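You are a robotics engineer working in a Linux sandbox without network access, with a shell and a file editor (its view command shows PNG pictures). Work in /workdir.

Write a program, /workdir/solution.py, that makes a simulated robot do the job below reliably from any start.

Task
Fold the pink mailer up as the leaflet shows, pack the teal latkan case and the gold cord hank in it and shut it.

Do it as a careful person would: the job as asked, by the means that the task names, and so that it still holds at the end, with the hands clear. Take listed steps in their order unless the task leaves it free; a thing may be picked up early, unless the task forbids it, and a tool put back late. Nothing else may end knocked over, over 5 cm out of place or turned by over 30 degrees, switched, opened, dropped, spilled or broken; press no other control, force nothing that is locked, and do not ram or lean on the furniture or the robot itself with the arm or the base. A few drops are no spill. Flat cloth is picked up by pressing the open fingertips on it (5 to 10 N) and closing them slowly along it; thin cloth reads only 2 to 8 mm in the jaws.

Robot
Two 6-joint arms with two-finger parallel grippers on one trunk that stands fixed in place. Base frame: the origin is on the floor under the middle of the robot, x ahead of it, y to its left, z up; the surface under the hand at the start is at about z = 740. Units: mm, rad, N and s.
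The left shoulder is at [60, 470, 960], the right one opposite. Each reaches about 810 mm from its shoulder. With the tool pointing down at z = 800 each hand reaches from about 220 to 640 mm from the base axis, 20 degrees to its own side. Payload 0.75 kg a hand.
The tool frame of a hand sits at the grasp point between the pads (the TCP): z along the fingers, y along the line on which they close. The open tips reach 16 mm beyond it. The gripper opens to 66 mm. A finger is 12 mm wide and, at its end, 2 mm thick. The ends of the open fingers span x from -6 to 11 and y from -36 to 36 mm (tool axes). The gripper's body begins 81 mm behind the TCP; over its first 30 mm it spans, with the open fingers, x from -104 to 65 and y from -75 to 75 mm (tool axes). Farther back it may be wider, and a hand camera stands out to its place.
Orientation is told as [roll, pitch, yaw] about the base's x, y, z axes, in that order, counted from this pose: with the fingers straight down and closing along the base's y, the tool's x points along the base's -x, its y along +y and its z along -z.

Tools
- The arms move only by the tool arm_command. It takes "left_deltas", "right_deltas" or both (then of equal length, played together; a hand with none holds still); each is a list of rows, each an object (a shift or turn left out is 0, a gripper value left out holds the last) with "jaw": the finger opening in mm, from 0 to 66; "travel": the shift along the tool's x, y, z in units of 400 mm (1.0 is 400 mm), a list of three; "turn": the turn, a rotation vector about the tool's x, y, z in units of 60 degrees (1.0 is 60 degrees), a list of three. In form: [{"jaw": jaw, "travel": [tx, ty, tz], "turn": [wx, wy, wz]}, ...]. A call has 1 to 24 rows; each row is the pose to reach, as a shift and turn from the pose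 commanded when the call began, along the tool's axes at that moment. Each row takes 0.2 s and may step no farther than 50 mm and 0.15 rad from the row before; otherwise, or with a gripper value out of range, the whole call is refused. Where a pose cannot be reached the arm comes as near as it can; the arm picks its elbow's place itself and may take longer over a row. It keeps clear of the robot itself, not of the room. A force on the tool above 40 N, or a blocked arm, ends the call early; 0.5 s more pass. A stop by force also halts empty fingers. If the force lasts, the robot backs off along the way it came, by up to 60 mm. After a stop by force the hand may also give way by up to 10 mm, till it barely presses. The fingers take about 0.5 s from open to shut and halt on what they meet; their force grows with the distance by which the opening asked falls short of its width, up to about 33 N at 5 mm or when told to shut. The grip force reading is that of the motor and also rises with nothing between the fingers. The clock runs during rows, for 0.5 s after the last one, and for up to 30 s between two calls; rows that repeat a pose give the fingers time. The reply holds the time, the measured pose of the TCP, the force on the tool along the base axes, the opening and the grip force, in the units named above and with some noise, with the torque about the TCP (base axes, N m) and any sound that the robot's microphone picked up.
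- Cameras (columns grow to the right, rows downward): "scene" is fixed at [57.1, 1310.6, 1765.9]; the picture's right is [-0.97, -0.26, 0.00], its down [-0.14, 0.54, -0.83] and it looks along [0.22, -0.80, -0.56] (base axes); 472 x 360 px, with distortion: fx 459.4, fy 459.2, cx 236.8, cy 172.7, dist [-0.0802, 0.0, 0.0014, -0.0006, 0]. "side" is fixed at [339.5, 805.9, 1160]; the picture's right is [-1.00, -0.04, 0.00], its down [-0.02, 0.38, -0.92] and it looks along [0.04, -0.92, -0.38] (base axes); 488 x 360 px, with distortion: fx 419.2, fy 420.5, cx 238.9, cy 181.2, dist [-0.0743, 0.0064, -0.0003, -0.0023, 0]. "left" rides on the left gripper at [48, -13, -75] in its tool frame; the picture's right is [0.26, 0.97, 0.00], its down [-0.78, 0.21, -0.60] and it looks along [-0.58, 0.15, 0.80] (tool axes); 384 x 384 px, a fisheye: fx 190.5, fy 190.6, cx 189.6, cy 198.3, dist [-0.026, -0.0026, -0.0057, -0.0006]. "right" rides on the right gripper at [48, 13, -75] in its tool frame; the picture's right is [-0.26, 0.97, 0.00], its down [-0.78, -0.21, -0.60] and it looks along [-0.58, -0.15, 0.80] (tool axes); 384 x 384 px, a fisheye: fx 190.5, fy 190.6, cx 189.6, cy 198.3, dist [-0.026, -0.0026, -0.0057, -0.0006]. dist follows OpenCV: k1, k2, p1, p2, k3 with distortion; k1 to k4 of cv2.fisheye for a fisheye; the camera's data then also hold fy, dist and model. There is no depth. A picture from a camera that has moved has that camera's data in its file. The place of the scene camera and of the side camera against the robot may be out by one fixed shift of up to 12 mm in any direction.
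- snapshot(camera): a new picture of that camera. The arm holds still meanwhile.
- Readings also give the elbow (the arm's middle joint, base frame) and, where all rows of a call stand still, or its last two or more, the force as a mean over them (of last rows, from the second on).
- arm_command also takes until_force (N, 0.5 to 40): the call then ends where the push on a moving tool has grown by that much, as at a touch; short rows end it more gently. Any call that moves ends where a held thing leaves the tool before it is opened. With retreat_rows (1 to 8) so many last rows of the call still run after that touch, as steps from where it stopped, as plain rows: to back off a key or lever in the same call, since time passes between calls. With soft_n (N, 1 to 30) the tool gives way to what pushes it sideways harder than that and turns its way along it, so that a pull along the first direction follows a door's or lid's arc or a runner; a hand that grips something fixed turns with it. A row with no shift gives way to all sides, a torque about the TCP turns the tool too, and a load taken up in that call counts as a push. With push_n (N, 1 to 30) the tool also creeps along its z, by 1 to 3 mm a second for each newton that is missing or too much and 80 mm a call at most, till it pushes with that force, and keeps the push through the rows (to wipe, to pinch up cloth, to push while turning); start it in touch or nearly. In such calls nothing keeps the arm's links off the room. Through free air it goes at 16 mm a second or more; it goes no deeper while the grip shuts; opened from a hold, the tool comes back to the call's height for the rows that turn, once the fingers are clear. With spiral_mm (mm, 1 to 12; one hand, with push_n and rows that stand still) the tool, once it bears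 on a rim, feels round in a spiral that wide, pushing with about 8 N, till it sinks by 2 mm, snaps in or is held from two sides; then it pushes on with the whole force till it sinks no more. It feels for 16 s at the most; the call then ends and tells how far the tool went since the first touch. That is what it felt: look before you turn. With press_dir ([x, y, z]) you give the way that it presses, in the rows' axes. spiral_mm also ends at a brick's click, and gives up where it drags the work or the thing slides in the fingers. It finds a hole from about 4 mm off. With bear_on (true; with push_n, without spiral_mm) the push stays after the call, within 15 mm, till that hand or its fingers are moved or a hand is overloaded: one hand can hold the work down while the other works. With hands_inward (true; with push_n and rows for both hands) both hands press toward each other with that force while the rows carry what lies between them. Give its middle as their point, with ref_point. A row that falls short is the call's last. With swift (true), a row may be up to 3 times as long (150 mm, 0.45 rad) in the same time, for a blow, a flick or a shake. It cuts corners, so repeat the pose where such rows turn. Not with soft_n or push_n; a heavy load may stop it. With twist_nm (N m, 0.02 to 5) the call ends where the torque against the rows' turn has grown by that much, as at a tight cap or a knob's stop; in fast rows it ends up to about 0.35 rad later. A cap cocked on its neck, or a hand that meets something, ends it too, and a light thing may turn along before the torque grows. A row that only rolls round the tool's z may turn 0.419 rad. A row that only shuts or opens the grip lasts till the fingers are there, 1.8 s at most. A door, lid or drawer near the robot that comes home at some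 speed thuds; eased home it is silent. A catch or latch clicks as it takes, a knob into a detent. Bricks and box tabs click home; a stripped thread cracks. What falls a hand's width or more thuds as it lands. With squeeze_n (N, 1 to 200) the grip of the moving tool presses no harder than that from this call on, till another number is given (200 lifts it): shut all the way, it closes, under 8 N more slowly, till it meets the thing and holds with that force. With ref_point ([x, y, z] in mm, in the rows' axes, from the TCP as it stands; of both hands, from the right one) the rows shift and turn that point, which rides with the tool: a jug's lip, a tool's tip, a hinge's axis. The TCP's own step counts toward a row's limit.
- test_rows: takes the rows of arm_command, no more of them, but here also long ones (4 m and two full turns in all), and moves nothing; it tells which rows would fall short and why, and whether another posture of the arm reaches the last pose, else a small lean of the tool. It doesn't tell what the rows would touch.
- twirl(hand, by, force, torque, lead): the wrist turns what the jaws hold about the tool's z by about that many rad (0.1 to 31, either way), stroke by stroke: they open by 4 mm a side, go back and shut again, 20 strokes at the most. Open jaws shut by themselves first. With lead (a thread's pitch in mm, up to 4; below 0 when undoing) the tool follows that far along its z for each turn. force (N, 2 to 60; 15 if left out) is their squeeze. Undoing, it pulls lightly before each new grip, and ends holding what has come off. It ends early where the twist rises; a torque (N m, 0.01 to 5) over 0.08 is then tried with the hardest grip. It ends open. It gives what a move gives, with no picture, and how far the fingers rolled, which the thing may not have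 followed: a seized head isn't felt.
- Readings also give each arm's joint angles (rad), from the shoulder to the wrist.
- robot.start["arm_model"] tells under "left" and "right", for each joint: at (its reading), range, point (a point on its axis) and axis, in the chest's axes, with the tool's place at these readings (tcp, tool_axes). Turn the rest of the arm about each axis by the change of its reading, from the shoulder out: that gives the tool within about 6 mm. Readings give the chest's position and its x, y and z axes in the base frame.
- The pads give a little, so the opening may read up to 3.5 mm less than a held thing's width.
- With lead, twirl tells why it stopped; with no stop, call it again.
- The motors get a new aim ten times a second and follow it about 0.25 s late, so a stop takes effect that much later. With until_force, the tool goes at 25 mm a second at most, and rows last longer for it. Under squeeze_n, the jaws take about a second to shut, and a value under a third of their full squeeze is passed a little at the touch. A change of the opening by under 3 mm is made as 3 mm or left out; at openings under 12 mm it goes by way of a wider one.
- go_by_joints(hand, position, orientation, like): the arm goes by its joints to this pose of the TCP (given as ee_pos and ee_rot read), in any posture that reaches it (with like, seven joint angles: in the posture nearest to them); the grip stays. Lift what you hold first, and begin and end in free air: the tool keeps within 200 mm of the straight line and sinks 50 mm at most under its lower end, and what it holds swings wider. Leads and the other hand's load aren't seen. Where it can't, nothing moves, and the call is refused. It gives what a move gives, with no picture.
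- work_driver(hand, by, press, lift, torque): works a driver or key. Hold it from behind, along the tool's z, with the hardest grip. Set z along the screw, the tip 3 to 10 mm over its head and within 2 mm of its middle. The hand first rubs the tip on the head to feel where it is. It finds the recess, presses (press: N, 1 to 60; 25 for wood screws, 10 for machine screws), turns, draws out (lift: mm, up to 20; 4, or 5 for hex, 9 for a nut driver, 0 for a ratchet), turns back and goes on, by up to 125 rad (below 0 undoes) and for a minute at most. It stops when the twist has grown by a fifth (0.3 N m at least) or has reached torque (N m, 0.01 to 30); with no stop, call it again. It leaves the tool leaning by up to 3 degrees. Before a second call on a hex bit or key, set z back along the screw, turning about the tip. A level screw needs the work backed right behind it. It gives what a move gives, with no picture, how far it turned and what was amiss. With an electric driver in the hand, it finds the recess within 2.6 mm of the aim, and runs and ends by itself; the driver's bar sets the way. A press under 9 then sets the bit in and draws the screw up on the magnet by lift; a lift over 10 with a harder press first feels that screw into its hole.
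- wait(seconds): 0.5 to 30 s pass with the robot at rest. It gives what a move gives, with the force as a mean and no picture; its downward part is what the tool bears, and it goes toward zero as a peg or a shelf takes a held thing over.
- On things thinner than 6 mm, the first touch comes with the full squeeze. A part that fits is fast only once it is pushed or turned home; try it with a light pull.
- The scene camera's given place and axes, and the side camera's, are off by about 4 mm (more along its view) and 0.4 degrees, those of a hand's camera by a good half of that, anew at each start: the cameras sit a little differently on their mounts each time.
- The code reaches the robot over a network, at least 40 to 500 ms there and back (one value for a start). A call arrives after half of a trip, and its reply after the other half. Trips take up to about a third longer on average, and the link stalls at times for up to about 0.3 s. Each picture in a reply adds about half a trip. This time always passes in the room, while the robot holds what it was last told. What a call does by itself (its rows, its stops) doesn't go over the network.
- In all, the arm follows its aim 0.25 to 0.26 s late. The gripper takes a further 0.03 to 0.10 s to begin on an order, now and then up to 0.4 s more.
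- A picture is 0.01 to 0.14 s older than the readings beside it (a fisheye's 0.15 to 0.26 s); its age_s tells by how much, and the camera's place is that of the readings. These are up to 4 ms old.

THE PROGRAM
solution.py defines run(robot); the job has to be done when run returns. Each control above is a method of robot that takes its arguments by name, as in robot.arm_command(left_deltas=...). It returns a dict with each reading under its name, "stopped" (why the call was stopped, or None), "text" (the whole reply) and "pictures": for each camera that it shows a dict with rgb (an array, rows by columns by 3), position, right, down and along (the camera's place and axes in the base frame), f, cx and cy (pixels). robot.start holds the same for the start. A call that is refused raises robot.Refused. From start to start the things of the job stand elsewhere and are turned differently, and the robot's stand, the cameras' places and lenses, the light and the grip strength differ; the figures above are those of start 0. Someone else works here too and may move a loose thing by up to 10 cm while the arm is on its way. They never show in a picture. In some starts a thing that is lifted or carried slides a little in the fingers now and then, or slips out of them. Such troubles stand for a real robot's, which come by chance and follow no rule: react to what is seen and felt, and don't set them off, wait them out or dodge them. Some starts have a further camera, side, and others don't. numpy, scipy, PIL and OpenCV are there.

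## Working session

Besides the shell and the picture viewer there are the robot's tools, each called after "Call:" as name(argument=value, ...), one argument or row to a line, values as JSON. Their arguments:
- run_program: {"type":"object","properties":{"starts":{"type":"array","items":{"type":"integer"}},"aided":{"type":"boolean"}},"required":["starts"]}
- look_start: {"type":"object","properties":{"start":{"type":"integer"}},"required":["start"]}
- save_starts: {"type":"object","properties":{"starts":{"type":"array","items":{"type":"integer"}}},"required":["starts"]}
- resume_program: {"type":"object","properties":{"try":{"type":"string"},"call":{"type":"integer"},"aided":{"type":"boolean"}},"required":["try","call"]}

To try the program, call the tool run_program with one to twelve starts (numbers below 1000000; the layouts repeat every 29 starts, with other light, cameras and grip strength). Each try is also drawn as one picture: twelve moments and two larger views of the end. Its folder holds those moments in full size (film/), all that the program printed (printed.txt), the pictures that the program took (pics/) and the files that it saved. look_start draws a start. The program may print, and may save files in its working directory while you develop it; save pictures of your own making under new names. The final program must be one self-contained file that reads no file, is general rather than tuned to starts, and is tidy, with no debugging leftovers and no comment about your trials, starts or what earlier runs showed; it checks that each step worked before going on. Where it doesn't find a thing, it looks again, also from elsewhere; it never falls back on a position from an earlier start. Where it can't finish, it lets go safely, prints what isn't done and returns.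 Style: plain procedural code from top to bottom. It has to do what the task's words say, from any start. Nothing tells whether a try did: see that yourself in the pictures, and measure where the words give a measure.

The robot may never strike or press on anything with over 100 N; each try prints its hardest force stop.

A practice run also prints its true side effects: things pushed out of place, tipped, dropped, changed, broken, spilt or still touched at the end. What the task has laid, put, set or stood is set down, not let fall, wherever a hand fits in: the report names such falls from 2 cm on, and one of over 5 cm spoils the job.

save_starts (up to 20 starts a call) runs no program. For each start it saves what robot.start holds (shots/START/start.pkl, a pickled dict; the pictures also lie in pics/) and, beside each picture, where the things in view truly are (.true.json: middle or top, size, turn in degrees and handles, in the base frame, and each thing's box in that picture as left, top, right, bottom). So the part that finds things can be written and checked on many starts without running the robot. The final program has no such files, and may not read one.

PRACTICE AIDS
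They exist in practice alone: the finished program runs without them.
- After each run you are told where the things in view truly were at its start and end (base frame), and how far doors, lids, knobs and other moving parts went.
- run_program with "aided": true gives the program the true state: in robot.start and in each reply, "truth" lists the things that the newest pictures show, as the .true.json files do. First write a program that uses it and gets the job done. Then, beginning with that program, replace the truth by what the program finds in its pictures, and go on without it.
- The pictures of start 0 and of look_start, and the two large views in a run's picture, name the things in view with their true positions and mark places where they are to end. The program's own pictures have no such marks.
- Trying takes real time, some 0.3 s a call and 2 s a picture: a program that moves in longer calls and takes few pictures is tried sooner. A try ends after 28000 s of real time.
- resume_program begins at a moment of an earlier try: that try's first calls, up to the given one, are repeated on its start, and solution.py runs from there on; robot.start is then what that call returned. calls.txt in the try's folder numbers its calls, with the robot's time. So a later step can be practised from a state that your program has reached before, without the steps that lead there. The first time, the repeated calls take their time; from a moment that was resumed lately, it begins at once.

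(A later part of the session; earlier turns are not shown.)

```bash
cd /workdir && cat src/fold.py
```

```text
from dev import *
from items import *
class Failed(Exception): pass
def cs(a): return np.array([np.cos(np.radians(a)),np.sin(np.radians(a))])
def key(name,s): return name+'RL'[s>0]
def ang(n): return W['ang'][n]
def know(**a): W['ang'].update(a)
def expect(**a): W['ang'].update(a); W['unsure']|=set(a)
def wait(t): W['read']=W['robot'].wait(seconds=t)
def width(s): return W['read'][HAND[s]+'_grip_width']
def can(h,p,R,bend=.3):
    a=W[h]; q,e=ik(a,p,R,a['q']+a['off']); q=q-a['off']
    return e<1e-3 and (q>a['rng'][:,0]+.05).all() and (q<a['rng'][:,1]-.05).all() and q[2]>.45 and abs(q[4])>bend
def picture(h):
    cam=snap(h); keep(h,cam); return cam
def views(*hands):
    wait(.5); return [prepare(picture(h),*eye(h,joints(h))) for h in hands or HANDS]
def see(*hands):
    if fake(): W['unsure']=set(); return True
    V=W['views']=views(*hands); unsure={n:ang(n) for n in HINGES if n in W['unsure']}
    for reach in (24,120):
        b,a,fit=track(V,W['box'],W['ang'],unsure,reach); seen(b,a,fit,unsure)
        if fit>.6: W.update(box=b,ang=a,unsure=set()); return True
    return False
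def eyes(spin=0): return (0,145,175,-10,20,spin,66)
def above(pose):
    b=W['box']; W['box']=np.r_[np.clip(b[:3],[290,-60,-.15],[400,60,.15]),b[3]]; P=[T(s,*pose) for s in (1,-1)]; W['box']=b
    return P
def look(spin=0,u=0):
    for i,pose in enumerate([(u,145,175,u/5-10,20,spin,66),(-20,190,215,-12,24,-30,66),(-20,190,215,-12,24,10,66)]):
        if i==2: W['unsure']=set(HINGES)
        both(*[[p] for p in above(pose)])
        if see(): return
    raise Failed('the mailer is not seen')
def retreat():
    for i in range(3):
        try:
            P={}
            for h in HANDS:
                p,R=aim(h); w=W['read'][h+'_grip_width']; jaw=min(w+24,66) if w>.8 and W['carrying']!=h else W[h]['jaw']; top=W['box'][3]+215
                q=p-R[:,2]*np.clip(top-p[2],0,60); P[h]=route(h,[(p,R,jaw)]*3+[(q,R,jaw,12),(np.r_[q[:2],max(q[2],top)],R,jaw)])
                while len(P[h])>3 and not can(h,*P[h][-1][:2],0): P[h].pop()
            play(P)
            for h,(p,R,*_) in zip(HANDS,above((-20,190,215,-12,24,0))):
                a=W[h]; q0=a['q']+a['off']; q1=ik(a,p,R,a['home'])[0]
                play({h:[(*fk(a,q),None,np.zeros(3)) for q in np.linspace(q0,q1,int(np.abs(q1-q0).max()/.08)+2)]})
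            return
        except Trouble as e: print('TROUBLE in retreat',e)
    raise Failed('the hands are stuck')
def achieve(what,done,act,hinges=(),tries=4,view=(0,0)):
    for i in range(tries):
        if done(): return
        print('\nSTAGE',what,i)
        try: act(i); view and look(*view)
        except Trouble as e: print('TROUBLE',what,e); retreat(); W['unsure']|=set(hinges); set_aside(); look(*view or ())
    if not done(): raise Failed(what)
def down(x,y,z,yaw=0,jaw=66,step=25):
    R=rv([0,0,np.radians(yaw)])@R0; return (np.array([x,y,W['box'][3]-HALF+z])-R@tip(0,0),R,jaw,step)
def calibrate(poses):
    V=[]
    for p in poses: both(*[[w] for w in p]); wait(.5); V+=[(h,joints(h),picture(h),W['read'][h+'_grip_width']) for h in HANDS]
    if not bundle(V,W['box']): raise Trouble('the pictures disagree')
    return V
def survey():
    for i in range(4):
        y0=W['box'][1]/2
        try: return calibrate([[([x,y0+s*y,z],deg(s*e[0],e[1],s*e[2]),66) for s in (1,-1)] for x,y,z,e in ((370,140,930,(-15,10,0)),(390,130,860,(-15,5,-35)),(330,140,880,(-5,-10,30)))])
        except Trouble: both(*[[([330,s*170,1000],R0,66)] for s in (1,-1)]); W['box']=find_blank(views())
    raise Failed('the mailer is not found')
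def gauge(i):
    place(310,0,slack=2.5); V=calibrate([[T(s,*p,66) for s in (1,-1)] for p in [(0,145,175,-10,20,0),(-10,110,40,-15,5,30),(70,110,120,0,0,0),(10,130,110,-10,10,-80)]]); b=W['box'].copy()
    P=lambda z,st=25,F=0:(0,110,z,0,10,0,0,0,st,(0,0,-F))
    mv(0,P(60),P(9),P(2.5,3),*[P(2.5,3,9)]*3); wait(.5); touches=[(h,joints(h)) for h in HANDS]; rep('touch',(1,0),(-1,0)); mv(0,P(5),P(60)); look()
    W['gauged']=np.linalg.norm(W['box'][:2]-b[:2])<10 and bundle(V,b,touches,(3,3)); sync()
def spot(s,goal,u,v,lu,lv):
    b0=W['box'].copy()
    for p in [(u,v,lu,lv),(u,v,0,5),(30,v,0,0),(u,145,-8,lv+5),(u,190,-12,lv+8),(-30,195,-20,lv+12)]:
        ok=True
        for b in (goal,b0[:3]):
            W['box'][:3]=b; ok=ok and all(can(HAND[s],*T(s,p[0],p[1],z,p[2],p[3])[:2]) for z in (-10,100))
        if ok: return p
    raise Trouble('the mailer is out of reach')
def drag(goal,u,v,lu,lv):
    b0=W['box'].copy(); P={s:spot(s,goal,u,v,lu,lv) for s in (1,-1)}; Q=lambda s,z,st=25,F=0:(*P[s][:2],z,*P[s][2:],0,0,0,st,(0,0,-F))
    mv2(*[[Q(s,100),Q(s,9),Q(s,2,4),Q(s,2,4,11)] for s in (1,-1)]); L=[];Rr=[]
    for t in np.linspace(0,1,12)[1:]:
        W['box'][:3]=b0[:3]+t*(np.array(goal)-b0[:3]); L.append(T(1,*Q(1,2,10,11))); Rr.append(T(-1,*Q(-1,2,10,11)))
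    both(L,Rr); rep('pulled',(1,0),(-1,0)); mv2(*[[Q(s,4),Q(s,100)] for s in (1,-1)])
def place(x,y,u=0,v=110,lu=0,lv=15,slack=1):
    for i in range(5):
        if (np.abs(W['box'][:3]-[x,y,0])<np.array([6,9,.05])*slack).all(): return
        drag([*((x,y)+5*unit((x,y)-W['box'][:2])),0],u,v,lu,lv); look()
    raise Trouble('the mailer does not follow')
def hold(s,u,v,lu=0,lv=20,spin=0,push=(0,0,-16)):
    mv(s,(u,v,100,lu,lv,spin,0),(u,v,9,lu,lv,spin,0),(u,v,2.8,lu,lv,spin,0,0,4),(u,v,2.8,lu,lv,spin,0,0,4,push)); W['held']=(u,v,100,lu,lv,spin,0)
    rep('hold',(s,0))
def unhold(s): mv(s,W['held'][:2]+(5,)+W['held'][3:],W['held'],(0,150,110,0,15,W['held'][5],0))
def park(s,*spins): mv(s,*[(15,150,125,0,15,sp,0) for sp in spins or (0,)])
def flap_pose(u,v,out,side=0,lu=0):
    c,n=cs(out)
    return lambda xz,lv=12,st=6,j=30,F=(0,0): (u-n*xz[0],v+c*xz[0],xz[1]+1.4,-n*(lv-4)+lu,c*lv+side,out,j,1,st,(-n*F[0],c*F[0],F[1]))
def lift_edge(s,names,P,L,first,n):
    mv(s,P((L+10,100),12,25),P((L+10,6),12,25),P((L+6,-1.4),12,4,30,(0,-4)),P((L-1,-1.4),12,3,30,(-.4*n,-4)),P((L-1,-1.4),12,3,30,(-1.2*n,-4)),P((L-1,-1.4),12,3,30,(-n,0)),
       *[P((L-1)*cs(a)-[0,1.4],12,8,30,-n*np.interp(a,[20,45],[1,.5])*cs(a)+n/5*cs(a+90)) for a in (1.5,3,4.5,6,7.5,9,11,13,15.5,18,21,24,*range(27,first+1,4))]); rep('lifted',(s or 1,1),(-s or -1,0))
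    mv(s,*[P((L+14)*cs(a),12,12) for a in np.linspace(first-10,8,5)]); expect(**dict.fromkeys(names,18)); see(); rep('free')
def sweep(P,L,last,d,jaw=30,lean=28,force=2,first=8):
    path=[]
    for a in range(first,last+1,4):
        xz=L*cs(a)-d*cs(max(a,72)); path.append(P((xz[0],max(xz[1],1) if a<90 else xz[1]),np.interp(a,[72,150],[12,lean]),8,np.interp(a,[60,110],[jaw,30]),force*np.interp(a,[15,40,90,180],[0,.6,1,1.6])*cs(a+90)))
    return path
def lift(s,k,P,L,first):
    for n in (8.5,10,11.5):
        if ang(k)<11: lift_edge(s,[k],P,L,first,n)
def back_ear(s,i):
    k=key('bear',s); P=flap_pose(84,90,0); L=51
    place(308,-3,slack=2); park(s); hold(-s,30,48,0,14); first=8 if ang(k)<30 else int(ang(k)-12)//4*4; flat=ang(k)<11; lift(s,k,P,L,56)
    if ang(k)>=11:
        path=sweep(P,L,184,14.3,first=first)
        if not flat: mv(s,*enter(P,L,path,first))
        mv(s,*path[::2],path[-1]); rep('over',(s,1),(-s,0)); wait(6+8*i)
        mv(s,*[p[:8]+(14,) for p in path[:-29:-4]],P((L+4)*cs(65),12,14)); expect(**{k:88})
    mv(s,P((L*.8,100),12,25)); unhold(-s)
def enter(P,L,path,first):
    if first>16: return [path[0][:2]+(100,)+path[0][3:8],path[0]]
    return [P((L+14,100),12,25,path[0][6]),P((L+14)*cs(8),12,20,path[0][6]),path[0]]
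def ear_grip(s,a,jaw,back=0,step=8,push=(0,0,0),tilt=12):
    RB=boxframe(W['box'])[1]; Q=rv([0,-np.radians(a),0])@rv([-s*np.radians(tilt),0,0])
    R=RB@Q@rv([0,np.radians(W['grip'][0]),0])@rv([0,0,W['grip'][1]*s])@R0
    return (B(56.5,s*90,1.4)+RB@Q@[38,0,32]+RB@[-.35*back,0,back],R,jaw,step,RB@np.array(push))
def raise_back(s,a0,a1,rel=38,spin=0,push=0):
    h=HAND[s]; W['grip']=(rel,np.radians(spin))
    go(h,ear_grip(s,a0,56,60,25),ear_grip(s,a0,56,0,15)); go(h,ear_grip(s,a0,0)); rep('gripped',(s,0))
    go(h,ear_grip(s,a0,0,0,8,(0,0,-push)),*[ear_grip(s,a,0,0,8,(0,0,-push)) for a in np.linspace(a0,a1,12)]); rep('raised',(s,0),(-s,0))
def leave_back(s,a1,a0):
    h=HAND[s]
    if a0!=a1: go(h,*[ear_grip(s,a,0) for a in np.linspace(a1,a0,6)])
    go(h,ear_grip(s,a0,56)); go(h,ear_grip(s,a0,56,70,25)); rep('left')
def back_set(i):
    place(306,-5,slack=1.5); hold(1,-8,44,-15,17); raise_back(-1,ang('back'),90+4*i,38,0,4); wait(15); leave_back(-1,90+4*i,56); park(-1); unhold(1); expect(back=43)
def front_ear(s,dwell=14):
    def P(a,r=33,z=44,j=56,st=9): return (-62+r*cs(a)[1],90+r*cs(a)[0],z,-8,10,90,j,-1,st)
    H=lambda lu:(-20,30,2.8,lu,20,0,0,0,4,(-2,0,-16))
    place(383,0,0,120,0,15,2); park(s,90); hold(-s,-20,30,0,20,0,(0,0,-16)); mv(-s,H(-15))
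    mv(s,P(-32,38,110,56,25),P(-32,38,44,56,20),*[P(a) for a in range(-15,91,15)]); mv(-s,H(0)); rep('half',(s,-1))
    mv(s,P(105),P(120),*[(-35.5,62,44,-8,10,90,j,-1,6) for j in (44,32,25,25)]); rep('pushed',(s,-1),(-s,0)); wait(dwell)
    mv(s,*[(u,62,44,-8,10,90,j,1,6) for u,j in ((-60,34),(-59,44),(-58,54),(-57,62),(-57,62),(-63,62))],(-66,62,110,-8,10,90,62,1,25)); expect(**{key('fear',s):88})
    unhold(-s); park(s,0)
def front_lift(N=9,first=45):
    L=62
    def P(xz,st=8,F=(0,0),side=0,turn=8):
        return (-56.5-xz[0]-5*cs(max(turn,0))[1],18+5*cs(side)[0],xz[1]+1.4-5*cs(side)[1],-8,side,90+turn,66,1,st,(-F[0],.25*F[0],F[1]))
    H=lambda n,z=2.8,F=20:(17,19,z,0,28,0,0,0,4,(-.6*n,-.2*n,-F))
    def up(a,n=N,side=0,turn=8): return P((L-1)*cs(a)-[0,1.4],8,-n*cs(a)+2*cs(a+90),side,turn)
    mv2([P((L+10,100),25),P((L+10,6),25)],[H(0,60,0)[:8]+(25,),H(0,9,0)[:8]+(15,)])
    for l,r in [(P((L+6,-1.4),4,(0,-4)),H(0,2.8,0)),(P((L+3,-1.4),4,(0,-4)),H(0))]: mv2([l],[r])
    K=((.4,4),(.8,4),(1.1,4),(1.1,2),(1,0)); mv2([P((L-1,-1.4),3,(-k*N,-z)) for k,z in K],[H(k*N) for k,z in K]); rep('pushed',(1,1),(-1,0))
    mv(1,*[up(a) for a in (1.5,3,4.5,6,7.5,9)]); rep('lifted',(1,1))
    mv(1,*[up(9,N,sd) for sd in range(2,21,2)]); rep('rolled',(1,1))
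    mv(1,*[up(9,N,20,t) for t in range(6,-7,-2)]); rep('turned',(1,1))
    for A in ((11,13,15.5,18,21,24),range(27,first+1,3)):
        n=[N*np.interp(a,[20,45],[1,.5]) for a in A]
        mv2([up(a,k,20,-6) for a,k in zip(A,n)],[H(k) for k in n]); rep('lifted',(1,1),(-1,0))
    mv2([P((L+14)*cs(a),12,(0,0),20,0) for a in np.linspace(first-10,10,5)],[H(0)]); expect(front=14); see(); rep('free')
    mv(-1,(17,19,3,0,28,0,0),(17,28,12,0,24,0,0)); rep('let go',(-1,0))
def front_over(last,first,flat):
    P=flap_pose(-56.5,42,90,18); path=sweep(P,62,last,21,66,18,5.5,first)
    mv(-1,(17,37,9,0,20,0,0),(17,37,2.8,0,20,0,0,0,3),(17,37,2.8,0,20,0,0,0,4,(-4,0,-18))); W['held']=(17,37,100,0,20,0,0); rep('hold',(-1,0))
    if not flat: mv(1,*enter(P,62,path,first))
    for part in (path[:4],path[4:-14:2],path[-14::2]+path[-1:]):
        if part: mv(1,*part); rep('sweep',(1,1),(-1,0))
    wait(20); rep('held',(1,1))
    mv(1,*[p[:8]+(14,) for p in path[:-14:-4]],P((18,46),14,14,50),P((26,60),12,14,60),P((26,100),12,25,60)); expect(front=86)
def front_wall(i):
    place(383,0,-5,105,-5,12,1+.3*(i>0)); park(1,0,90); flat=ang('front')<8
    if flat: front_lift(9+min(i,3))
    else: mv(-1,(17,37,100,0,20,0,0))
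    if ang('front')>=8: front_over(140+4*(ang('front')>60),max(int(ang('front')-16)//4*4,8),flat); unhold(-1)
    else: mv(1,(-130,40,100,-8,10,90,66)); mv(-1,(17,28,100,0,24,0,0),(0,150,110,0,15,0,0))
    park(1,90,0)
def chain(s): return ang(key('top',s))+ang(key('inner',s))
def lift_inner(s,i):
    place(360,3,0,120,0,15,1.5); park(s); hold(-s,12,34,0,18,0,(0,-2,-16)); P=flap_pose(6,160,0); lift(s,key('inner',s),P,63,59); mv(s,P((77,100),12,25)); unhold(-s)
def set_tops(u=6):
    place(360,3,0,120,0,15,1.5); LR=((1,1),(-1,1)); P=flap_pose(u,160,0); first=[int(np.clip(chain(s)-12,8,72))//4*4 for s in (1,-1)]; paths=[sweep(P,63,76,24,first=f) for f in first]
    mv2(*[enter(P,63,p,f) for p,f in zip(paths,first)]); mv2(*[p[::2]+p[-1:] for p in paths])
    Q=lambda v,z,lv,j,F=0,H=0,st=6:(u,v,z,0,lv,0,j,-1,st,(0,-H,-F))
    mv(0,Q(143,25,8,28),Q(143,8,8,28),Q(143,4,8,28,0,0,3),Q(143,4,8,21,0,2),Q(142,4,8,21,0,4),Q(141,4,8,21,0,6),Q(141,4,8,21,0,6)); rep('centred',*LR); know(innerL=60,innerR=60,topL=14,topR=14); see()
    mv(0,Q(141.5,2.8,6,21,14,6))
    mv(0,*[Q(142,2.8,lv,j,15,H) for lv,j,H in ((4,20,6),(-3,19,7),(-10,18,10),(-17,15,14),(-23,12,18)) for _ in range(4)]); rep('pushed',*LR)
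    wait(20); rep('dwell',*LR)
    mv(0,Q(142,2.8,-23,14,10,0),Q(140,2.8,-15,28,6),Q(138,3,-5,44,2),Q(136,8,2,54)); mv(0,Q(136,30,5,56,st=15),Q(136,100,5,56,st=25)); know(innerL=6,innerR=6); expect(topL=72,topR=72)
def need(name,lo,hi=999):
    if not lo<=ang(name)<=hi: raise Trouble(f'{name} is {ang(name)}')
def hold_back(s):
    raise_back(s,ang('back'),91,60,-179,12); expect(back=88); a=91
    for i in range(3):
        see(); e=88.5-ang('back')
        if abs(e)<1.5: break
        a+=e; go(HAND[s],ear_grip(s,a,0,0,8,(0,0,-12))); expect(back=88.5); rep('trim',(s,0))
def deep(lv,j,ask=None,F=0,z=26,u=-20,lu=-20): return (u,94.8,z,lu,lv,0,j,1,6,(0,0,-F),ask)
def pinch_side(s):
    mv(s,deep(22,32,z=32,u=-36,lu=-9),deep(12,32,z=32,u=-34,lu=-13),deep(4,33,z=29,u=-26,lu=-18),deep(-4,34)); rep('deep',(s,1))
    mv(s,*[deep(-5,28,24,2,24)]*2,*[deep(-6,23,14,2,24)]*2)
    for i in range(8):
        mv(s,*[deep(-6,max(width(s)-4,10),0,2,24)]*4); rep('toggle',(s,1))
        if width(s)<11: break
    else: raise Trouble('a side wall does not fold in')
    mv(s,*[deep(-5,10,0,0)]*2); know(**{key('outer',s):90,key('top',s):85,key('inner',s):95,key('fear',s):90,key('bear',s):90})
def ratchet(s):
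    for i in range(6):
        mv(s,*[deep(-4,10,9.5,0,28)]*3,deep(5,10,9.5,0,28)); mv(s,*[deep(5,10,0,0,28)]*4,*[deep(-6,10,0,4+2*(i>2),27)]*2); rep('stroke',(s,1))
        if fake(): W['clicks']+=2
        if W['clicks']>=2: return
def take_side(s,F=0):
    mv(s,(-40,110,130,-15,10,0,30),deep(5,30,30,0,60,-32),deep(3,30,30,0,28)); mv(s,*[deep(3,10,0,0,28)]*4,deep(3,10,0,F,28)); rep('holding',(s,1))
    if not 6<width(s)<12 and not fake(): raise Trouble('the side wall is not gripped')
def free_side(s):
    mv(s,*[deep(0,10,9.5,0,28)]*3,deep(3,30,30,0,28)); mv(s,deep(5,30,30,0,60,-32),(-40,110,130,-15,10,0,30))
def shift(x,y,s=1):
    for i in range(3):
        if (np.abs(W['box'][:3]-[x,y,0])<[16,20,.12]).all(): return
        b0=W['box'].copy(); take_side(s); path=[]
        for t in np.linspace(0,1,9)[1:]: W['box'][:3]=b0[:3]+t*([x,y,0]-b0[:3]); path.append(T(s,*deep(3,10,0,0,28)))
        go(HAND[s],*path); free_side(s); look()
def wall_pose(v,z,lv,jaw,F=(0,0),f=1,st=6): return (-30,93.3+v,z,np.interp(lv,[5,20],[-12,-8]),lv,0,jaw,f,st,(0,*F))
def raise_outer(s,last=80,dwell=10):
    f0=np.clip(ang(key('top',s))+ang(key('inner',s)),78,95)
    def P(a,j=0,r=38,F=0,st=8):
        f=min(max(f0,a+62),116); return (-34,*((93.3,1.4)+63*cs(a)+r*cs(f)),-12,90-f,0,j,0,st,(0,*F*cs(a+90)))
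    mv(s,P(0,44,125,0,25),P(0,44,75,0,25),P(0,44)); mv(s,*[P(0)]*4); rep('gripped',(s,0),(-s,0))
    mv(s,*[P(a,0,38,3) for a in range(4,last+1,4)]); rep('raised',(s,0),(-s,0)); wait(dwell)
    mv(s,*[P(a) for a in np.linspace(last,44,6)],*[P(44,40)]*3,P(44,40,80,0,15)); mv(s,eyes()); expect(**{key('outer',s):43})
def roll(s):
    P=wall_pose
    mv(s,P(110,90,45,60,st=25),P(88,32,45,60,st=20),P(44,31,45,60,st=8)); rep('straddle',(s,1))
    mv(s,P(30,40,45,60),P(12,45,45,60),P(3.5,44,45,60)); rep('upright',(s,1))
    mv(s,P(3.5,38,38,62),P(3.5,33,30,62),P(3.5,32,22,62)); rep('over',(s,1))
    mv(s,*[P(np.interp(j,[20,56],[1.5,3]),32,22,j) for j in range(56,27,-4)]); rep('hooked',(s,1)); know(**{key('outer',s):90,key('top',s):80,key('inner',s):80})
def left_outer(i):
    place(360,3,0,120,0,15,2); park(1); hold(-1,12,34,0,18,0,(0,-2,-15)); raise_outer(1); unhold(-1)
def left_wall(i):
    if ang('outerL')>84: take_side(1); ratchet(1)
    else:
        park(-1,0,-90,-179); hold_back(-1); roll(1); pinch_side(1); ratchet(1)
        mv(1,*[deep(-4,10,9.5,0,28)]*3,deep(3,10,9.5,0,28)); mv(1,*[deep(3,10,0,0,28)]*4); leave_back(-1,91,91); park(-1,-179,-90,0)
    free_side(1); know(front=89); expect(back=89,outerL=90)
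def right_wall(i):
    shift(363,3); take_side(1,8); see()
    if ang('outerR')>84: take_side(-1)
    else:
        if ang('outerR')<30: raise_outer(-1); see(); need('outerR',30)
        roll(-1); pinch_side(-1)
    ratchet(-1); free_side(0); expect(outerR=90)
def spy(it,x,y,z,yaw=0):
    h=HAND[it['side']]; go(h,down(x,y,z,yaw)); found=blobs(views(h)[0],it,W['box'][3]) if not fake() else [(0,x-30,y,90,0,0)]; print('blob',np.array(found[:1]))
    return found[0] if found else (99,x,y,0)
def find_item(it):
    s=it['side']
    for x,y in (it.get('at',(390,s*320)),(400,s*240),(470,s*400),(300,s*400),(300,s*240)):
        for i in range(3):
            odd,x1,y1,yaw=spy(it,np.clip(x+40+10*i,300,500),s*np.clip(s*y+15*i,170,470),170)[:4]
            if odd>7: break
            miss=np.hypot(x1-x,y1-y); x,y=x1,y1
            if odd<1 and miss<70: it.update(at=(x,y),yaw=yaw); return
    raise Trouble(f'the {it["name"]} is not found')
def grab(it):
    s=it['side']; h=HAND[s]; z=it['height']-10
    for i in range(4):
        find_item(it); x,y=it['at']; yaw=s*((s*(it['yaw']-90)+110)%180-110); odd,x1,y1,turn=spy(it,*(x,y)+(20+8*i)*cs(yaw),110,yaw)[:4]
        if (odd>1.3 or np.hypot(x1-x,y1-y)>15) and not fake(): continue
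        x,y=x1,y1; yaw+=(turn-yaw)%180-90
        go(h,down(x,y,70,yaw),down(x,y,z+15,yaw),down(x,y,z,yaw,66,5)); go(h,*[down(x,y,z,yaw,0)]*6,squeeze_n=12); rep('gripped',(s,0))
        if holds(s): W['carrying']=h; return x,y,z,yaw
        go(h,*[down(x,y,z,yaw)]*3,down(x,y,110,yaw),squeeze_n=200)
    raise Trouble(f'the {it["name"]} cannot be gripped')
def holds(s): return 38<width(s)<52 or fake()
def set_down(it,x,y,yaw,z0):
    s=it['side']; h=HAND[s]; z=it['height']-10; it['at']=x,y
    go(h,down(x,y,z0,yaw,0,15),down(x,y,z0,0,0),down(x,y,z+9,0,0,15),down(x,y,z,0,0,4)); rep('moved',(s,0)); W['carrying']=None
    go(h,*[down(x,y,z)]*3,down(x,y,110),squeeze_n=200)
def set_aside():
    for it in (CASE,HANK):
        s=it['side']; h=HAND[s]
        if W['carrying']==h and holds(s): set_down(it,380,s*330,0,150)
    W['carrying']=None; play({h:route(h,[aim(h)]) for h in HANDS},squeeze_n=200)
def clear_item(it):
    s=it['side']; h=HAND[s]; find_item(it); c,n=np.abs(cs(it['yaw'])); it['clear']=s*it['at'][1]-23*n-it['length']/2*c>265
    if it['clear']: return
    x,y,z,yaw=grab(it); go(h,down(x,y,z+9,yaw,0,5)); set_down(it,np.clip(x,340,410),s*max(s*y,320),yaw,z+9)
def packed(it,below):
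    if fake(): return it.get('fake')
    found=[(odd,*inbox([x,y,0])[:2]) for v in W['views'] for odd,x,y,*_ in blobs(v,it,W['box'][3]+below)]; print('packed?',np.array(sorted(found)[:3]))
    return any(odd<5 and abs(u)<45 and abs(v)<65 for odd,u,v in found)
def pack(it,below,lean=20,at=20):
    s=it['side']; h=HAND[s]; shift(365,3); mv(-s,(-20,200,175,-10,20,0,66)); x,y,z,yaw=grab(it); it['fake']=1
    low=below+z+13; A=lambda d,j=0,st=15:(at-d*cs(lean)[1],0,low+d*cs(lean)[0],-lean,0,-90,j,0,st)
    for leg in ([down(x,y,40,yaw,0,10)],[down(x,y,120,yaw,0),T(s,-30,220,130,-lean/2,0,-90,0)],[T(s,*A(115,0,25))]):
        go(h,*leg)
        if not holds(s): raise Trouble(f'the {it["name"]} has slipped out')
    rep('above',(s,0))
    mv(s,A(15),A(0,0,5),A(0)); rep('down',(s,0)); print(tru().get(it['name']))
    W['carrying']=None; mv(s,*[A(0,52)]*3,squeeze_n=200); mv(s,A(15,52,5),A(115,52),(-30,170,140,-10,5,-45,52),(-30,170,140,0,10,0,52)); rep('packed')
def front_pose(z,j,F=0,st=25,back=0): return (-57-back,22+.23*(z-42),z,-1,13,90,j,0,st,(0,0,-F))
def hold_front(s):
    P=front_pose
    mv(s,(-75,190,130,0,10,0,30),(-75,190,130,0,10,90,30),P(100,30,back=20),P(80,30),P(42,30,0,12)); mv(s,*[P(42,0)]*4,P(42,0,8)); rep('front held',(s,0))
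def free_front(s):
    P=front_pose
    mv(s,*[P(43,26)]*3,P(80,26,0,15),P(100,26,back=20),(-75,190,130,0,10,90,30),(-75,190,140,0,10,0,40))
def lid_pose(s,uz,lean,jaw,f=0,F=0,st=8,v=35,lv=14,ask=None):
    RB=boxframe(W['box'])[1]; R=RB@rv([0,-np.radians(lean),0])@rv([-s*np.radians(lv),0,0])@rv([0,0,-s*np.pi/2])@R0
    return (B(uz[0],s*v,uz[1])-R@tip(f*s,jaw),R,jaw if ask is None else ask,st,np.array([0,0,-F]))
HINGE=np.array([56.5,64.3]); RIDGE=HINGE+[0,109.6]
def make_room(s): mv(-s,(-30,190,170,-10,22,-20,66)); mv(s,(-40,190,200,0,10,-90,40),(10,110,250,0,14,-90,40))
def break_tuck(s,last=80):
    h=HAND[s]; P=lambda f,j,d=4,F=0,st=8:lid_pose(s,RIDGE+d*cs(90+f),f,j,0,F,st,35+.25*d)
    shift(368,3); f0=ang('tuck'); make_room(s); go(h,P(f0,40,72,0,20),P(f0,40)); go(h,*[P(f0,0)]*4,P(f0,0,4,10)); rep('gripped',(s,0))
    if not 1<width(s)<4 and not fake(): raise Trouble('the flap is not gripped')
    go(h,*[P(f,0,4,10) for f in np.linspace(f0,last,9)[1:]]); rep('bent',(s,0)); wait(5)
    go(h,P(60,0,4,6),P(42,0),*[P(42,30)]*3,P(42,30,80,0,15),P(30,30,90,0,15)); expect(tuck=42); mv(s,(-40,190,220,0,10,-90,40),(-30,190,200,0,10,-45,40))
def vee(s,lam,f,F=0,r=85,d=39):
    a=HINGE+109.6*cs(90+lam)+d*cs(90+lam+f)+1.4*cs(lam+f); b=HINGE+r*cs(90+lam)+1.4*cs(lam); e=b-a
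    return lid_pose(s,b,np.degrees(np.arctan2(e[1],e[0])),np.hypot(*e),1,F,6)
def fold_tuck(s):
    h=HAND[s]; P=lambda f,d=39,st=8:lid_pose(s,RIDGE+d*cs(90+f)+1.4*cs(f),np.interp(f,[90,120],[0,-6]),np.interp(f,[90,125],[62,42]),-1,np.interp(f,[40,70,100,125],[0,4,4,0]),st)
    go(h,lid_pose(s,(16,245),0,62,-1,0,15),lid_pose(s,(25,218),0,62,-1,0,15),*[P(f) for f in range(45,91,9)]); rep('swept',(s,-s))
    go(h,*[P(f) for f in range(100,126,5)],*[vee(s,0,128)]*3); rep('vee',(s,s))
def wing(s,last=166,dwell=15,w=38):
    def G(a,j,z=137,st=8,f=0,lu=0,spin=None,off=0):
        uv=np.array([56.5,82])+w*cs(a+90)+off*cs(a); return (*uv,z,lu,-.45*lu,a-90 if spin is None else spin,j,f,st)
    shift(368,3); hold_front(-s); see(); a0=np.clip(ang(key('wing',s)),0,80)
    mv(s,(-20,190,190,0,5,0,40),(56.5,190,185,0,0,-90,40),G(a0,40,185,15),G(a0,40)); mv(s,*[G(a0,0)]*4); rep('gripped',(s,0))
    if not 1<width(s)<4 and not fake(): raise Trouble('the wing is not gripped')
    mv(s,*[G(a,0,spin=a-90+min(a-a0,10)) for a in np.arange(85,a0,-5)[::-1]]); rep('twist',(s,0),(-s,0))
    Q=lambda a,j=40:G(a,j,135,8,1,np.interp(a,[85,140],[0,-22]),np.interp(a,[85,140],[5,-15]),np.interp(a,[85,150],[1.4,6]))
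    mv(s,*[Q(85,j) for j in (10,20,30,40)],*[Q(a) for a in np.linspace(90,last,10)]); rep('over',(s,1),(-s,0)); wait(dwell); rep('dwell')
    mv(s,*[Q(a) for a in np.linspace(last,85,6)],G(85,40,135,8,1,0,5,12),G(85,40,185,15,1,0,5,12),(-30,170,190,0,10,0,40)); expect(**{key('wing',s):91}); free_front(-s)
def shut_lid(s):
    h=HAND[s]; P=lambda lam,F,lean,jaw:lid_pose(s,HINGE+r*cs(90+lam)+1.4*cs(lam),lean,jaw,1,F,6)
    lam=ang('lid'); make_room(s)
    if lam<15 and ang('tuck')<70: fold_tuck(s); lam=0
    else:
        p,R=vee(s,lam,ang('tuck'))[:2]; go(h,(p-70*R[:,2],R,66),(p,R,66,8),*[vee(s,lam,f) for f in np.linspace(ang('tuck'),128,6)],*[vee(s,lam,128)]*2); rep('vee',(s,s))
    if lam<34:
        go(h,*[vee(s,a,128,np.interp(a,[0,4,20,60],[3,8,6,3])) for a in (0,3,6,10,15,20,25,30,35,40,45) if a>=lam]); rep('lid',(s,s))
        W['box'][:2]-=18*cs(np.degrees(W['box'][2]))
    know(tuck=145); expect(lid=max(lam,34)); see()
    p,R=where(h); t=inbox(p+R@tip(1,width(s)))[::2]-HINGE; r=np.hypot(*t); a0=np.degrees(np.arctan2(-t[0],t[1]))+1; print('r',r,'a0',a0)
    go(h,*[P(a,4,a-26,W[h]['jaw']) for a in np.linspace(a0,72,8)]); rep('lid',(s,s))
    go(h,P(72,2,35,40),P(73,2,20,50),P(74,2,6,58)); rep('opened',(s,s))
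    go(h,*[P(a,3,6,58) for a in (80,80,85,85,88,88,90,90)],*[P(90,10,6,58)]*3); rep('press',(s,s))
    go(h,P(90,0,6,58),P(80,0,6,58)); mv(s,(-20,35,130,0,10,-90,58),(-20,200,160,0,10,-45,58)); know(tuck=89); expect(lid=91)
def opening(robot):
    devbegin(robot); eyes_begin(); W.update(ang=dict.fromkeys(HINGES,0.),unsure=set(),clicks=0,carrying=None,gauged=False)
    W['box']=find_blank([prepare(robot.start['pictures'][h],*eye(h,joints(h))) for h in HANDS]); rep('found')
    for h in HANDS: home(h,[350,SIDE[h]*200,900],R0)
    survey(); sync(); clear_items()
    achieve('the hands are not gauged',lambda:W['gauged'],gauge)
def clear_items():
    for it in (CASE,HANK): it['clear']=False; achieve(f'the {it["name"]} is in the way',lambda:it['clear'],lambda i:clear_item(it),view=None)
    look()
def closing():
    for s in (1,-1): achieve('a wing is not folded',lambda:ang(key('wing',s))>78,lambda i:wing(s,166,15+5*i),[key('wing',s)],view=(-35,0))
    achieve('the flap is not folded',lambda:ang('tuck')>25,lambda i:break_tuck(1),['tuck'],view=(-35,0))
    achieve('the lid is not shut',lambda:ang('lid')>82,lambda i:shut_lid(1),['lid','tuck']); wait(5); rep('end')
def part1():
    for s in (1,-1): achieve('a back ear is not folded',lambda:ang(key('bear',s))>78,lambda i:back_ear(s,i),[key('bear',s)])
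    achieve('the back wall is not up',lambda:ang('back')>38,back_set,['back'])
    achieve('the front wall is not up',lambda:ang('front')>83.5,front_wall,['front'],6,(0,50))
    for s in (1,-1): achieve('a front ear is not folded',lambda:ang(key('fear',s))>72,lambda i:front_ear(s,14+5*i),[key('fear',s)],view=(0,50))
def part2():
    clear_items(); CH=lambda *sides:[key(n,s) for s in sides for n in ('outer','top','inner')]
    for s in (1,-1): achieve('a side wall is not lifted',lambda:chain(s)>=11,lambda i:lift_inner(s,i),[key('inner',s)])
    achieve('the side walls are not creased',lambda:min(ang('topL'),ang('topR'))>45,lambda i:set_tops(),CH(1,-1))
    achieve('the left wall is not raised',lambda:ang('outerL')>30,left_outer,CH(1))
    for s,act in ((1,left_wall),(-1,right_wall)):
        W['clicks']=0; achieve('a side wall is not locked',lambda:W['clicks']>=2 and ang(key('outer',s))>84,act,['back']+CH(s))
def part3():
    for it,below in ((CASE,2.8),(HANK,20.8)): achieve(f'the {it["name"]} is not packed',lambda:packed(it,below),lambda i:pack(it,below))
    closing()
def job(robot): opening(robot); part1(); part2(); part3()
def guarded(f,*a):
    import traceback,time; t=time.time(); tolog()
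    try: f(*a); say('DONE',W['robot'].n,W.get('clicks'),round(time.time()-t))
    except BaseException as e:
        print(traceback.format_exc()); say('FAILED',W['robot'].n,repr(e)[:150],[x.name for x in traceback.extract_tb(e.__traceback__)][2:6],round(time.time()-t))
```

```bash
cd /workdir && cat src/dev.py src/kin.py src/motion.py
```

```text
import pickle,os
from calib import *
np.set_printoptions(precision=1,suppress=True,linewidth=200)
SHORT={'front wall':'front','back wall':'back','lid':'lid','tuck flap':'tuck'}
for s,k in (('left','L'),('right','R')):
    for a,b in (('front ear','fear'),('back ear','bear'),('outer wall','outer'),('wall top','top'),('inner wall','inner'),('lid wing','wing')): SHORT[s+' '+a]=b+k
def tru(r=None):
    t=(r or W['read']).get('truth') or []; t=t['things'] if isinstance(t,dict) else t
    return {x['name']:x for x in t}
def tbox(r=None):
    T=tru(r); m=T['pink mailer']; y=np.radians(m['yaw']+90); A=[];Bb=[]
    for n,p in (('left outer wall',(0,93.3)),('right outer wall',(0,-93.3)),('front wall',(-56.5,0)),('back wall',(56.5,0))):
        if 'pink mailer '+n in T: A.append(p);Bb.append(T['pink mailer '+n]['pivot'][:2])
    if len(A)==4:
        A=np.array(A);Bb=np.array(Bb); c=Bb.mean(0); Bb=Bb-c; y2=np.arctan2((A[:,0]*Bb[:,1]-A[:,1]*Bb[:,0]).sum(),(A*Bb).sum()); return np.r_[c,y2]
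    return np.array([m['centre'][0],m['centre'][1],y])
def tang(r=None):
    W.setdefault('tang',{}).update({SHORT[n[12:]]:t['now'] for n,t in tru(r).items() if 'now' in t and n[12:] in SHORT}); return W['tang']
def fake(): return isinstance(W['robot'].r,Fake)
def sync():
    if tru(): W['delta']=W['box'][:3]-tbox(); print('delta',W['delta']*[1,1,57.3])
def seen(b,a,fit,unsure):
    if 'pink mailer' not in tru(): return print(f'  see fit {fit:.2f}',b[:3]*[1,1,57.3],{h:round(a[h]) for h in unsure})
    t=tang(); print(f'  see#{W["robot"].n} fit {fit:.2f}',(b[:3]-tbox()-W.get('delta',0))*[1,1,57.3],' '.join(f"{h}{'*'*(h in unsure)}={t[h]:.0f}{a[h]-t[h]:+.0f}" for h in t if abs(a[h]-t[h])>3.5 or h in unsure))
def keep(c,cam):
    import inspect; tag='/'.join(f.function for f in inspect.stack()[1:8] if f.function not in ('picture','views','see','look','run','job','<module>','<listcomp>')); os.makedirs('shots',exist_ok=True)
    pickle.dump(dict(cam=cam,name=c,tag=tag,q=joints(c),ang=dict(tang()),est=dict(W['ang']),unsure=set(W['unsure']),box=W['box'].copy(),tbox=tbox() if 'pink mailer' in tru() else None,truth=tru(),W={k:W.get(k) for k in ('left','right','delta')},read=W['read']),open(f'shots/{W["robot"].n}.pkl','wb'))
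def B(u,v,z=0):
    o,R=boxframe(W['box']); return o+R@np.array([u,v,z-HALF])
def inbox(p):
    o,R=boxframe(W['box']); return R.T@(p-o)+[0,0,HALF]
def tip(f,jaw): return np.array([2.5,f*jaw/2,17.])
def T(s,u,v,z,lu=0,lv=0,spin=0,jaw=0,f=0,step=25,push=(0,0,0),ask=None):
    """tool pose of the hand on side s, given for the left side and mirrored"""
    R=boxframe(W['box'])[1]@rv(np.radians([-lv*s,lu,0]))@rv([0,0,np.radians(spin*s)])@R0
    return (B(u,v*s,z)-R@tip(f*s,jaw),R,jaw if ask is None else ask,step,boxframe(W['box'])[1]@(np.array(push)*[1,s,1]))
HAND={1:'left',-1:'right'}
def mv(s,*pts,**kw): return go(HAND[s],*[T(s,*p) for p in pts],**kw) if s else mv2(pts,**kw)
def mv2(L,Rr=None,**kw): return both([T(1,*p) for p in L],[T(-1,*p) for p in (Rr or L)],**kw)
def rep(tag,*hs):
    if isinstance(W['robot'].r,Fake): return print('#',W['robot'].n,tag,end='; ')
    mark(); r=W['read']; s=f'#{W["robot"].n} {tag}:'
    for sd,f in hs:
        h=HAND[sd]; p,R=where(h); j=r[h+'_grip_width']; s+=f' {h[0]} tip{inbox(p+R@tip(f*sd,j))} e{p-aim(h)[0]} F{np.array(r[h+"_force"])} j{j}'
    m=tru().get('pink mailer'); A={k:round(v) for k,v in tang().items()}; a=' '.join(f'{k}={v}' for k,v in sorted(A.items()) if v!=W.get('said',{}).get(k,0))
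    if m: b=tbox(); s+=f' box({b[0]:.0f},{b[1]:.0f},{np.degrees(b[2]):.1f})'+(f' z{m["centre"][2]:.0f} tilt{m.get("tilt")}' if m.get('tilt') or m['centre'][2]>742.5 else '')
    print(s,a,W.pop('heard','')); W['said']=A
class Counted:
    def __init__(s,r,n): s.r=r; s.n=n; s.start=r.start; s.Refused=r.Refused
    def __getattr__(s,k):
        def f(**kw):
            r=getattr(s.r,k)(**kw); s.n+=1
            if 'left_ee_pos' in r: W['read']=r if r.get('truth') or not W['read'].get('truth') else {**r,'truth':W['read']['truth']}
            for l in r['text'].split('\n'):
                if any(w in l for w in ('sound','heard','short','click','thud','reach','near')): W['heard']=W.get('heard','')+f' [{s.n}: {l[:150]}]'
            W['clicks']=W.get('clicks',0)+sum(l.count('click') for l in r['text'].split('\n') if l.startswith('heard'))
            W['last']=r; mark()
            return r
        return f
def tolog():
    import sys; sys.stdout=open('log.txt','w',buffering=1)
def say(*a):
    import sys; print(*a); print(*a,file=sys.__stdout__)
def devbegin(robot): W.clear(); begin(Counted(robot,0)); W['check']=True
def resume(robot,run,n):
    import glob
    W.update(pickle.load(open(glob.glob(f'/workdir/runs/{run}*')[0]+f'/st/{n}.pkl','rb'))); W['robot']=Counted(robot,n); W['check']=True
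def mark():
    os.makedirs('st',exist_ok=True); pickle.dump({k:v for k,v in W.items() if k not in('robot','last','views')},open(f'st/{W["robot"].n}.pkl','wb'))
# ---- clearance checker
def hand_boxes(jaw):
    w=max(jaw/2+42,56); Bx=[('rail',(-30,30),(-w,w),(-112,-81)),('d405',(-104,-30),(-24,24),(-135,-83)),('eye',(30,65),(-13-14,13+14),(-95,-68)),('motor',(-35,35),(-35,35),(-235,-112))]
    for s in (1,-1):
        for x,y,z in (((-27,32),(7,38),(-81,-63)),((-27,32),(6,31),(-63,-45)),((-20,18),(4,23),(-45,-25))): Bx.append(('fing',x,tuple(sorted(s*(jaw/2+np.array(y)))),z))
    return [b[0] for b in Bx],np.array([b[1:] for b in Bx],float)
def cloud(Bx):
    P=[]
    for b in Bx:
        g=np.stack(np.meshgrid(*[np.linspace(a,c,int((c-a)/18)+2) for a,c in b]),-1).reshape(-1,3); P.append(g)
    return np.vstack(P)
def bdist(P,Bx):
    d=np.abs(P[:,None]-Bx.mean(2))-(Bx[:,:,1]-Bx[:,:,0])/2
    return np.linalg.norm(np.maximum(d,0),axis=2)+np.minimum(d.max(2),0)
def panel_points():
    out={}
    for n,p in PANELS.items():
        Q=p['poly']; lo,hi=Q.min(0),Q.max(0); G=[(u,v,0) for u in np.arange(lo[0],hi[0],14) for v in np.arange(lo[1],hi[1],14) if cv2.pointPolygonTest(Q[:,:2].astype(np.float32),(u,v),False)>=0]
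        out[n]=np.vstack([G]+[np.linspace(a,b,int(np.linalg.norm(b-a)/10)+2) for a,b in zip(Q,np.roll(Q,-1,0))])
    return out
PP=panel_points()
def check(paths):
    n=max(len(p) for p in paths.values()); worst={}; q={h:W[h]['q']+W[h]['off'] for h in HANDS}; jaw={h:W[h]['jaw'] for h in HANDS}
    PX=None
    if 'box' in W:
        F=frames(W['ang']); o,RB=boxframe(W['box']); PX=np.vstack([o+(PP[k]@F[k][0].T+F[k][1])@RB.T for k in PP]); PN=[k for k in PP for _ in PP[k]]
    def note(k,d,i):
        if d<worst.get(k,(1e9,))[0]: worst[k]=(round(float(d),2 if 'q4' in k else None),i)
    for i in range(n):
        S={}
        for h in HANDS:
            if h in paths:
                p,R,j=paths[h][min(i,len(paths[h])-1)][:3]; jaw[h]=jaw[h] if j is None else j; q[h],e=ik(W[h],p,R,q[h]); note(h[0]+' q4',abs(q[h][4]),i)
            else: p,R=aim(h)
            S[h]=(p,R,*hand_boxes(jaw[h]))
        if i%2 and i<n-1: continue
        for h in paths:
            p,R,N,Bx=S[h]; C=p+cloud(Bx)@R.T; note(h[0]+' table',C[:,2].min()-740,i); note(h[0]+' platform',np.maximum(C[:,0]-180,C[:,2]-833).min(),i)
            p2,R2,N2,B2=S[HANDS[1-HANDS.index(h)]]; D=bdist((C-p2)@R2,B2); note('hands '+N2[D.min(0).argmin()],D.min(),i)
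            if PX is not None:
                D=bdist((PX-p)@R,Bx); a,b=np.unravel_index(D.argmin(),D.shape); note(f'{h[0]} {N[b]}-{PN[a]}',D.min(),i)
    bad={k:v for k,v in worst.items() if v[0]<(.3 if 'q4' in k else 12 if 'hands' in k else -20 if any('fing-'+w in k for w in ('inner','outer','top')) else 0 if 'fing' in k else 3)}
    if bad: print(f'\n   near at #{W["robot"].n+1} of {n} rows:',bad)
CHECK[0]=check
class Fake:
    """kinematic stand-in for dry runs"""
    Refused=Exception
    def __init__(s,start): s.start=start
    def arm_command(s,**kw):
        r=dict(W['read']); r['stopped']=None; r['text']=''
        for h in HANDS:
            q=np.zeros(7); q[J6]=W[h]['q']; r[h+'_joint angles']=q; r[h+'_grip_width']=W[h]['jaw']
        return r
    def wait(s,**kw): return s.arm_command()
    def snapshot(s,camera): return dict(s.arm_command(),pictures={camera:None})
import numpy as np
from scipy.spatial.transform import Rotation as Rot
R0=np.diag([-1.,1,-1])
def rv(w): return Rot.from_rotvec(w).as_matrix()
def eul(e): return Rot.from_euler('xyz',e).as_matrix()@R0
def pose(r,h): return np.array(r[h+'_ee_pos']), eul(r[h+'_ee_rot'])
J6=[0,1,3,4,5,6]
def mkarm(start,h):
    m=start['arm_model'][h]; c=np.array([0,0,960.])
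    ax=np.array(m['axis'])[J6]; ax/=np.linalg.norm(ax,axis=1,keepdims=True)
    return dict(at=np.array(m['at'])[J6],pt=np.array(m['point'])[J6]+c,ax=ax,tcp=np.array(m['tcp'])+c,R=Rot.from_matrix(np.array(m['tool_axes']).T).as_matrix(),rng=np.array(m['range'])[J6])
def fk(a,q,jac=False):
    R=np.eye(3); t=np.zeros(3); A=[];P=[]
    for j in range(6):
        A.append(R@a['ax'][j]); P.append(R@a['pt'][j]+t)
        Q=rv(a['ax'][j]*(q[j]-a['at'][j])); t=t+R@(a['pt'][j]-Q@a['pt'][j]); R=R@Q
    p=R@a['tcp']+t
    if not jac: return p,R@a['R']
    A=np.array(A); return p,R@a['R'],np.vstack([np.cross(A,p-np.array(P)).T,A.T])
def ik(a,p,R,q):
    q=np.array(q,float)
    for i in range(50):
        p1,R1,J=fk(a,q,True); e=np.r_[(p-p1)/300,Rot.from_matrix(R@R1.T).as_rotvec()]; J[:3]/=300
        if np.abs(e).max()<1e-6: break
        d=np.linalg.solve(J.T@J+1e-5*np.eye(6),J.T@e); q+=d*min(1,0.3/np.abs(d).max())
    return q,np.abs(e).max()
import re
import numpy as np
from kin import *
HANDS=('left','right'); SIDE={'left':1,'right':-1}
SAG=np.array([0,18,5.5,0,.5,0])/1000; DRAG=np.array([4.5,16,11.5,7,7,6])/1000
SOFT=np.array([5.9,4.9,3.0,15,6.2,40])/1e6
W={}; CHECK=[None]
class Trouble(Exception): pass
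def log3(R): return Rot.from_matrix(R).as_rotvec()
def joints(h): return np.array(W['read'][h+'_joint angles'])[J6]
def begin(robot):
    W.update(robot=robot,read=robot.start)
    for h in HANDS:
        a=mkarm(robot.start,h); W[h]=a
        a.update(off=np.zeros(6),q=a['at'].copy(),way=np.zeros(6),cmd=fk(a,a['at']),jaw=66.,bias=np.zeros(6))
def where(h): return fk(W[h],joints(h)+W[h]['off'])
def aim(h): return fk(W[h],W[h]['q']+W[h]['off'])
def home(h,p,R):
    a=W[h]; q,e=ik(a,np.array(p,float),R,a['q']); 
    r=W['robot'].go_by_joints(hand=h,position=[float(x) for x in p],orientation=[float(x) for x in Rot.from_matrix(R@R0.T).as_euler('xyz')]); W['read']=r
    a.update(q=q,cmd=(np.array(p,float),R),way=np.zeros(6),home=q)
def rows_for(a,path):
    out=[]
    for p,R,jaw,F in path:
        q,e=ik(a,p,R,a['q']+a['off']); q=q-a['off']
        if e>1e-3 or (q<a['rng'][:,0]+.02).any() or (q>a['rng'][:,1]-.02).any() or q[2]<.3: raise Trouble(f'cannot reach {p.round()} {q.round(2)} {e}')
        bend=SOFT*(F@fk(a,q,True)[2][:3]); a['way']=np.clip(a['way']+(q+bend-a['q']-a.get('bend',0))/.002,-1,1); a.update(q=q,bend=bend,push=F)
        if jaw is not None: a['jaw']=jaw
        out.append((*fk(a,q+bend-SAG-a['bias']+DRAG*a['way']),a['jaw']))
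    return out
def play(paths,**kw):
    n=max(len(p) for p in paths.values())
    if W.get('check'): CHECK[0](paths)
    A={h:dict(W[h]) for h in HANDS}
    C={h:rows_for(A[h],list(paths[h])+[paths[h][-1]]*(n-len(paths[h]))) if h in paths else [(*W[h].get('goal',W[h]['cmd']),W[h]['jaw'])]*n for h in HANDS}
    for h in HANDS: W[h].update(A[h],goal=C[h][-1][:2])
    i=0
    while i<n:
        last={h:W[h]['cmd'] for h in HANDS}; D={h:[] for h in HANDS}; at=[]
        for m in range(i,n):
            k=int(max(max(np.linalg.norm(C[h][m][0]-last[h][0])/48,np.linalg.norm(log3(last[h][1].T@C[h][m][1]))/.145) for h in C))+1
            for h in C:
                p,R,j=C[h][m]; p0,Ra=last[h]
                D[h]+=[(p0+(p-p0)*(t+1)/k,Ra@rv(log3(Ra.T@R)*(t+1)/k),j) for t in range(k)]; last[h]=(p,R)
            at+=[m]*(k-1)+[m+1]
        size=-(-len(at)//-(-len(at)//24)); arg={}
        for h in D:
            p0,Ra=W[h]['cmd']
            arg[h+'_deltas']=[dict(jaw=float(j),travel=(Ra.T@(p-p0)/400).tolist(),turn=(log3(Ra.T@R)/(np.pi/3)).tolist()) for p,R,j in D[h][:size]]
            W[h]['cmd']=D[h][size-1][:2]
        r=W['robot'].arm_command(**arg,**kw); W['read']=r
        if r['stopped']:
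            print('STOPPED',r['stopped'][:70])
            for h in D: W[h]['cmd']=fk(W[h],joints(h)-SAG)
            if 'left the tool' in r['stopped']:
                row=int(re.search(r'row (\d+)',r['stopped'])[1]); i=min(at[row-3] if row>2 else i,n-1); continue
            for h in D: W[h].update(q=joints(h),push=np.zeros(3),bend=0,goal=W[h]['cmd'],jaw=D[h][0][2])
            raise Trouble(r['stopped'])
        i=at[size-1]
    return r
def route(h,pts,step=25,turn=.1):
    """pts: list of (p,R[,jaw[,step]])"""
    p0,Ra=aim(h); out=[]; F0=W[h].get('push',np.zeros(3))
    for w in pts:
        p,R=np.array(w[0],float),w[1]; jaw=w[2] if len(w)>2 else None; st=w[3] if len(w)>3 else step
        F=w[4] if len(w)>4 else np.zeros(3)
        r=log3(Ra.T@R); k=int(max(np.linalg.norm(p-p0)/st,np.linalg.norm(r)/turn,np.linalg.norm(F-F0)/6))+1
        out+=[(p0+(p-p0)*(i+1)/k,Ra@rv(r*(i+1)/k),jaw,F0+(F-F0)*(i+1)/k) for i in range(k)]; p0,Ra,F0=p,R,F
    return out
def go(h,*pts,step=25,**kw): return play({h:route(h,pts,step)},**kw)
def both(L,Rr,step=25,**kw): return play({'left':route('left',L,step),'right':route('right',Rr,step)},**kw)
def snap(c):
    r=W['robot'].snapshot(camera=c); W['truth']=r.get('truth'); return r['pictures'][c]
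def deg(*e): return eul(np.radians(e))
```

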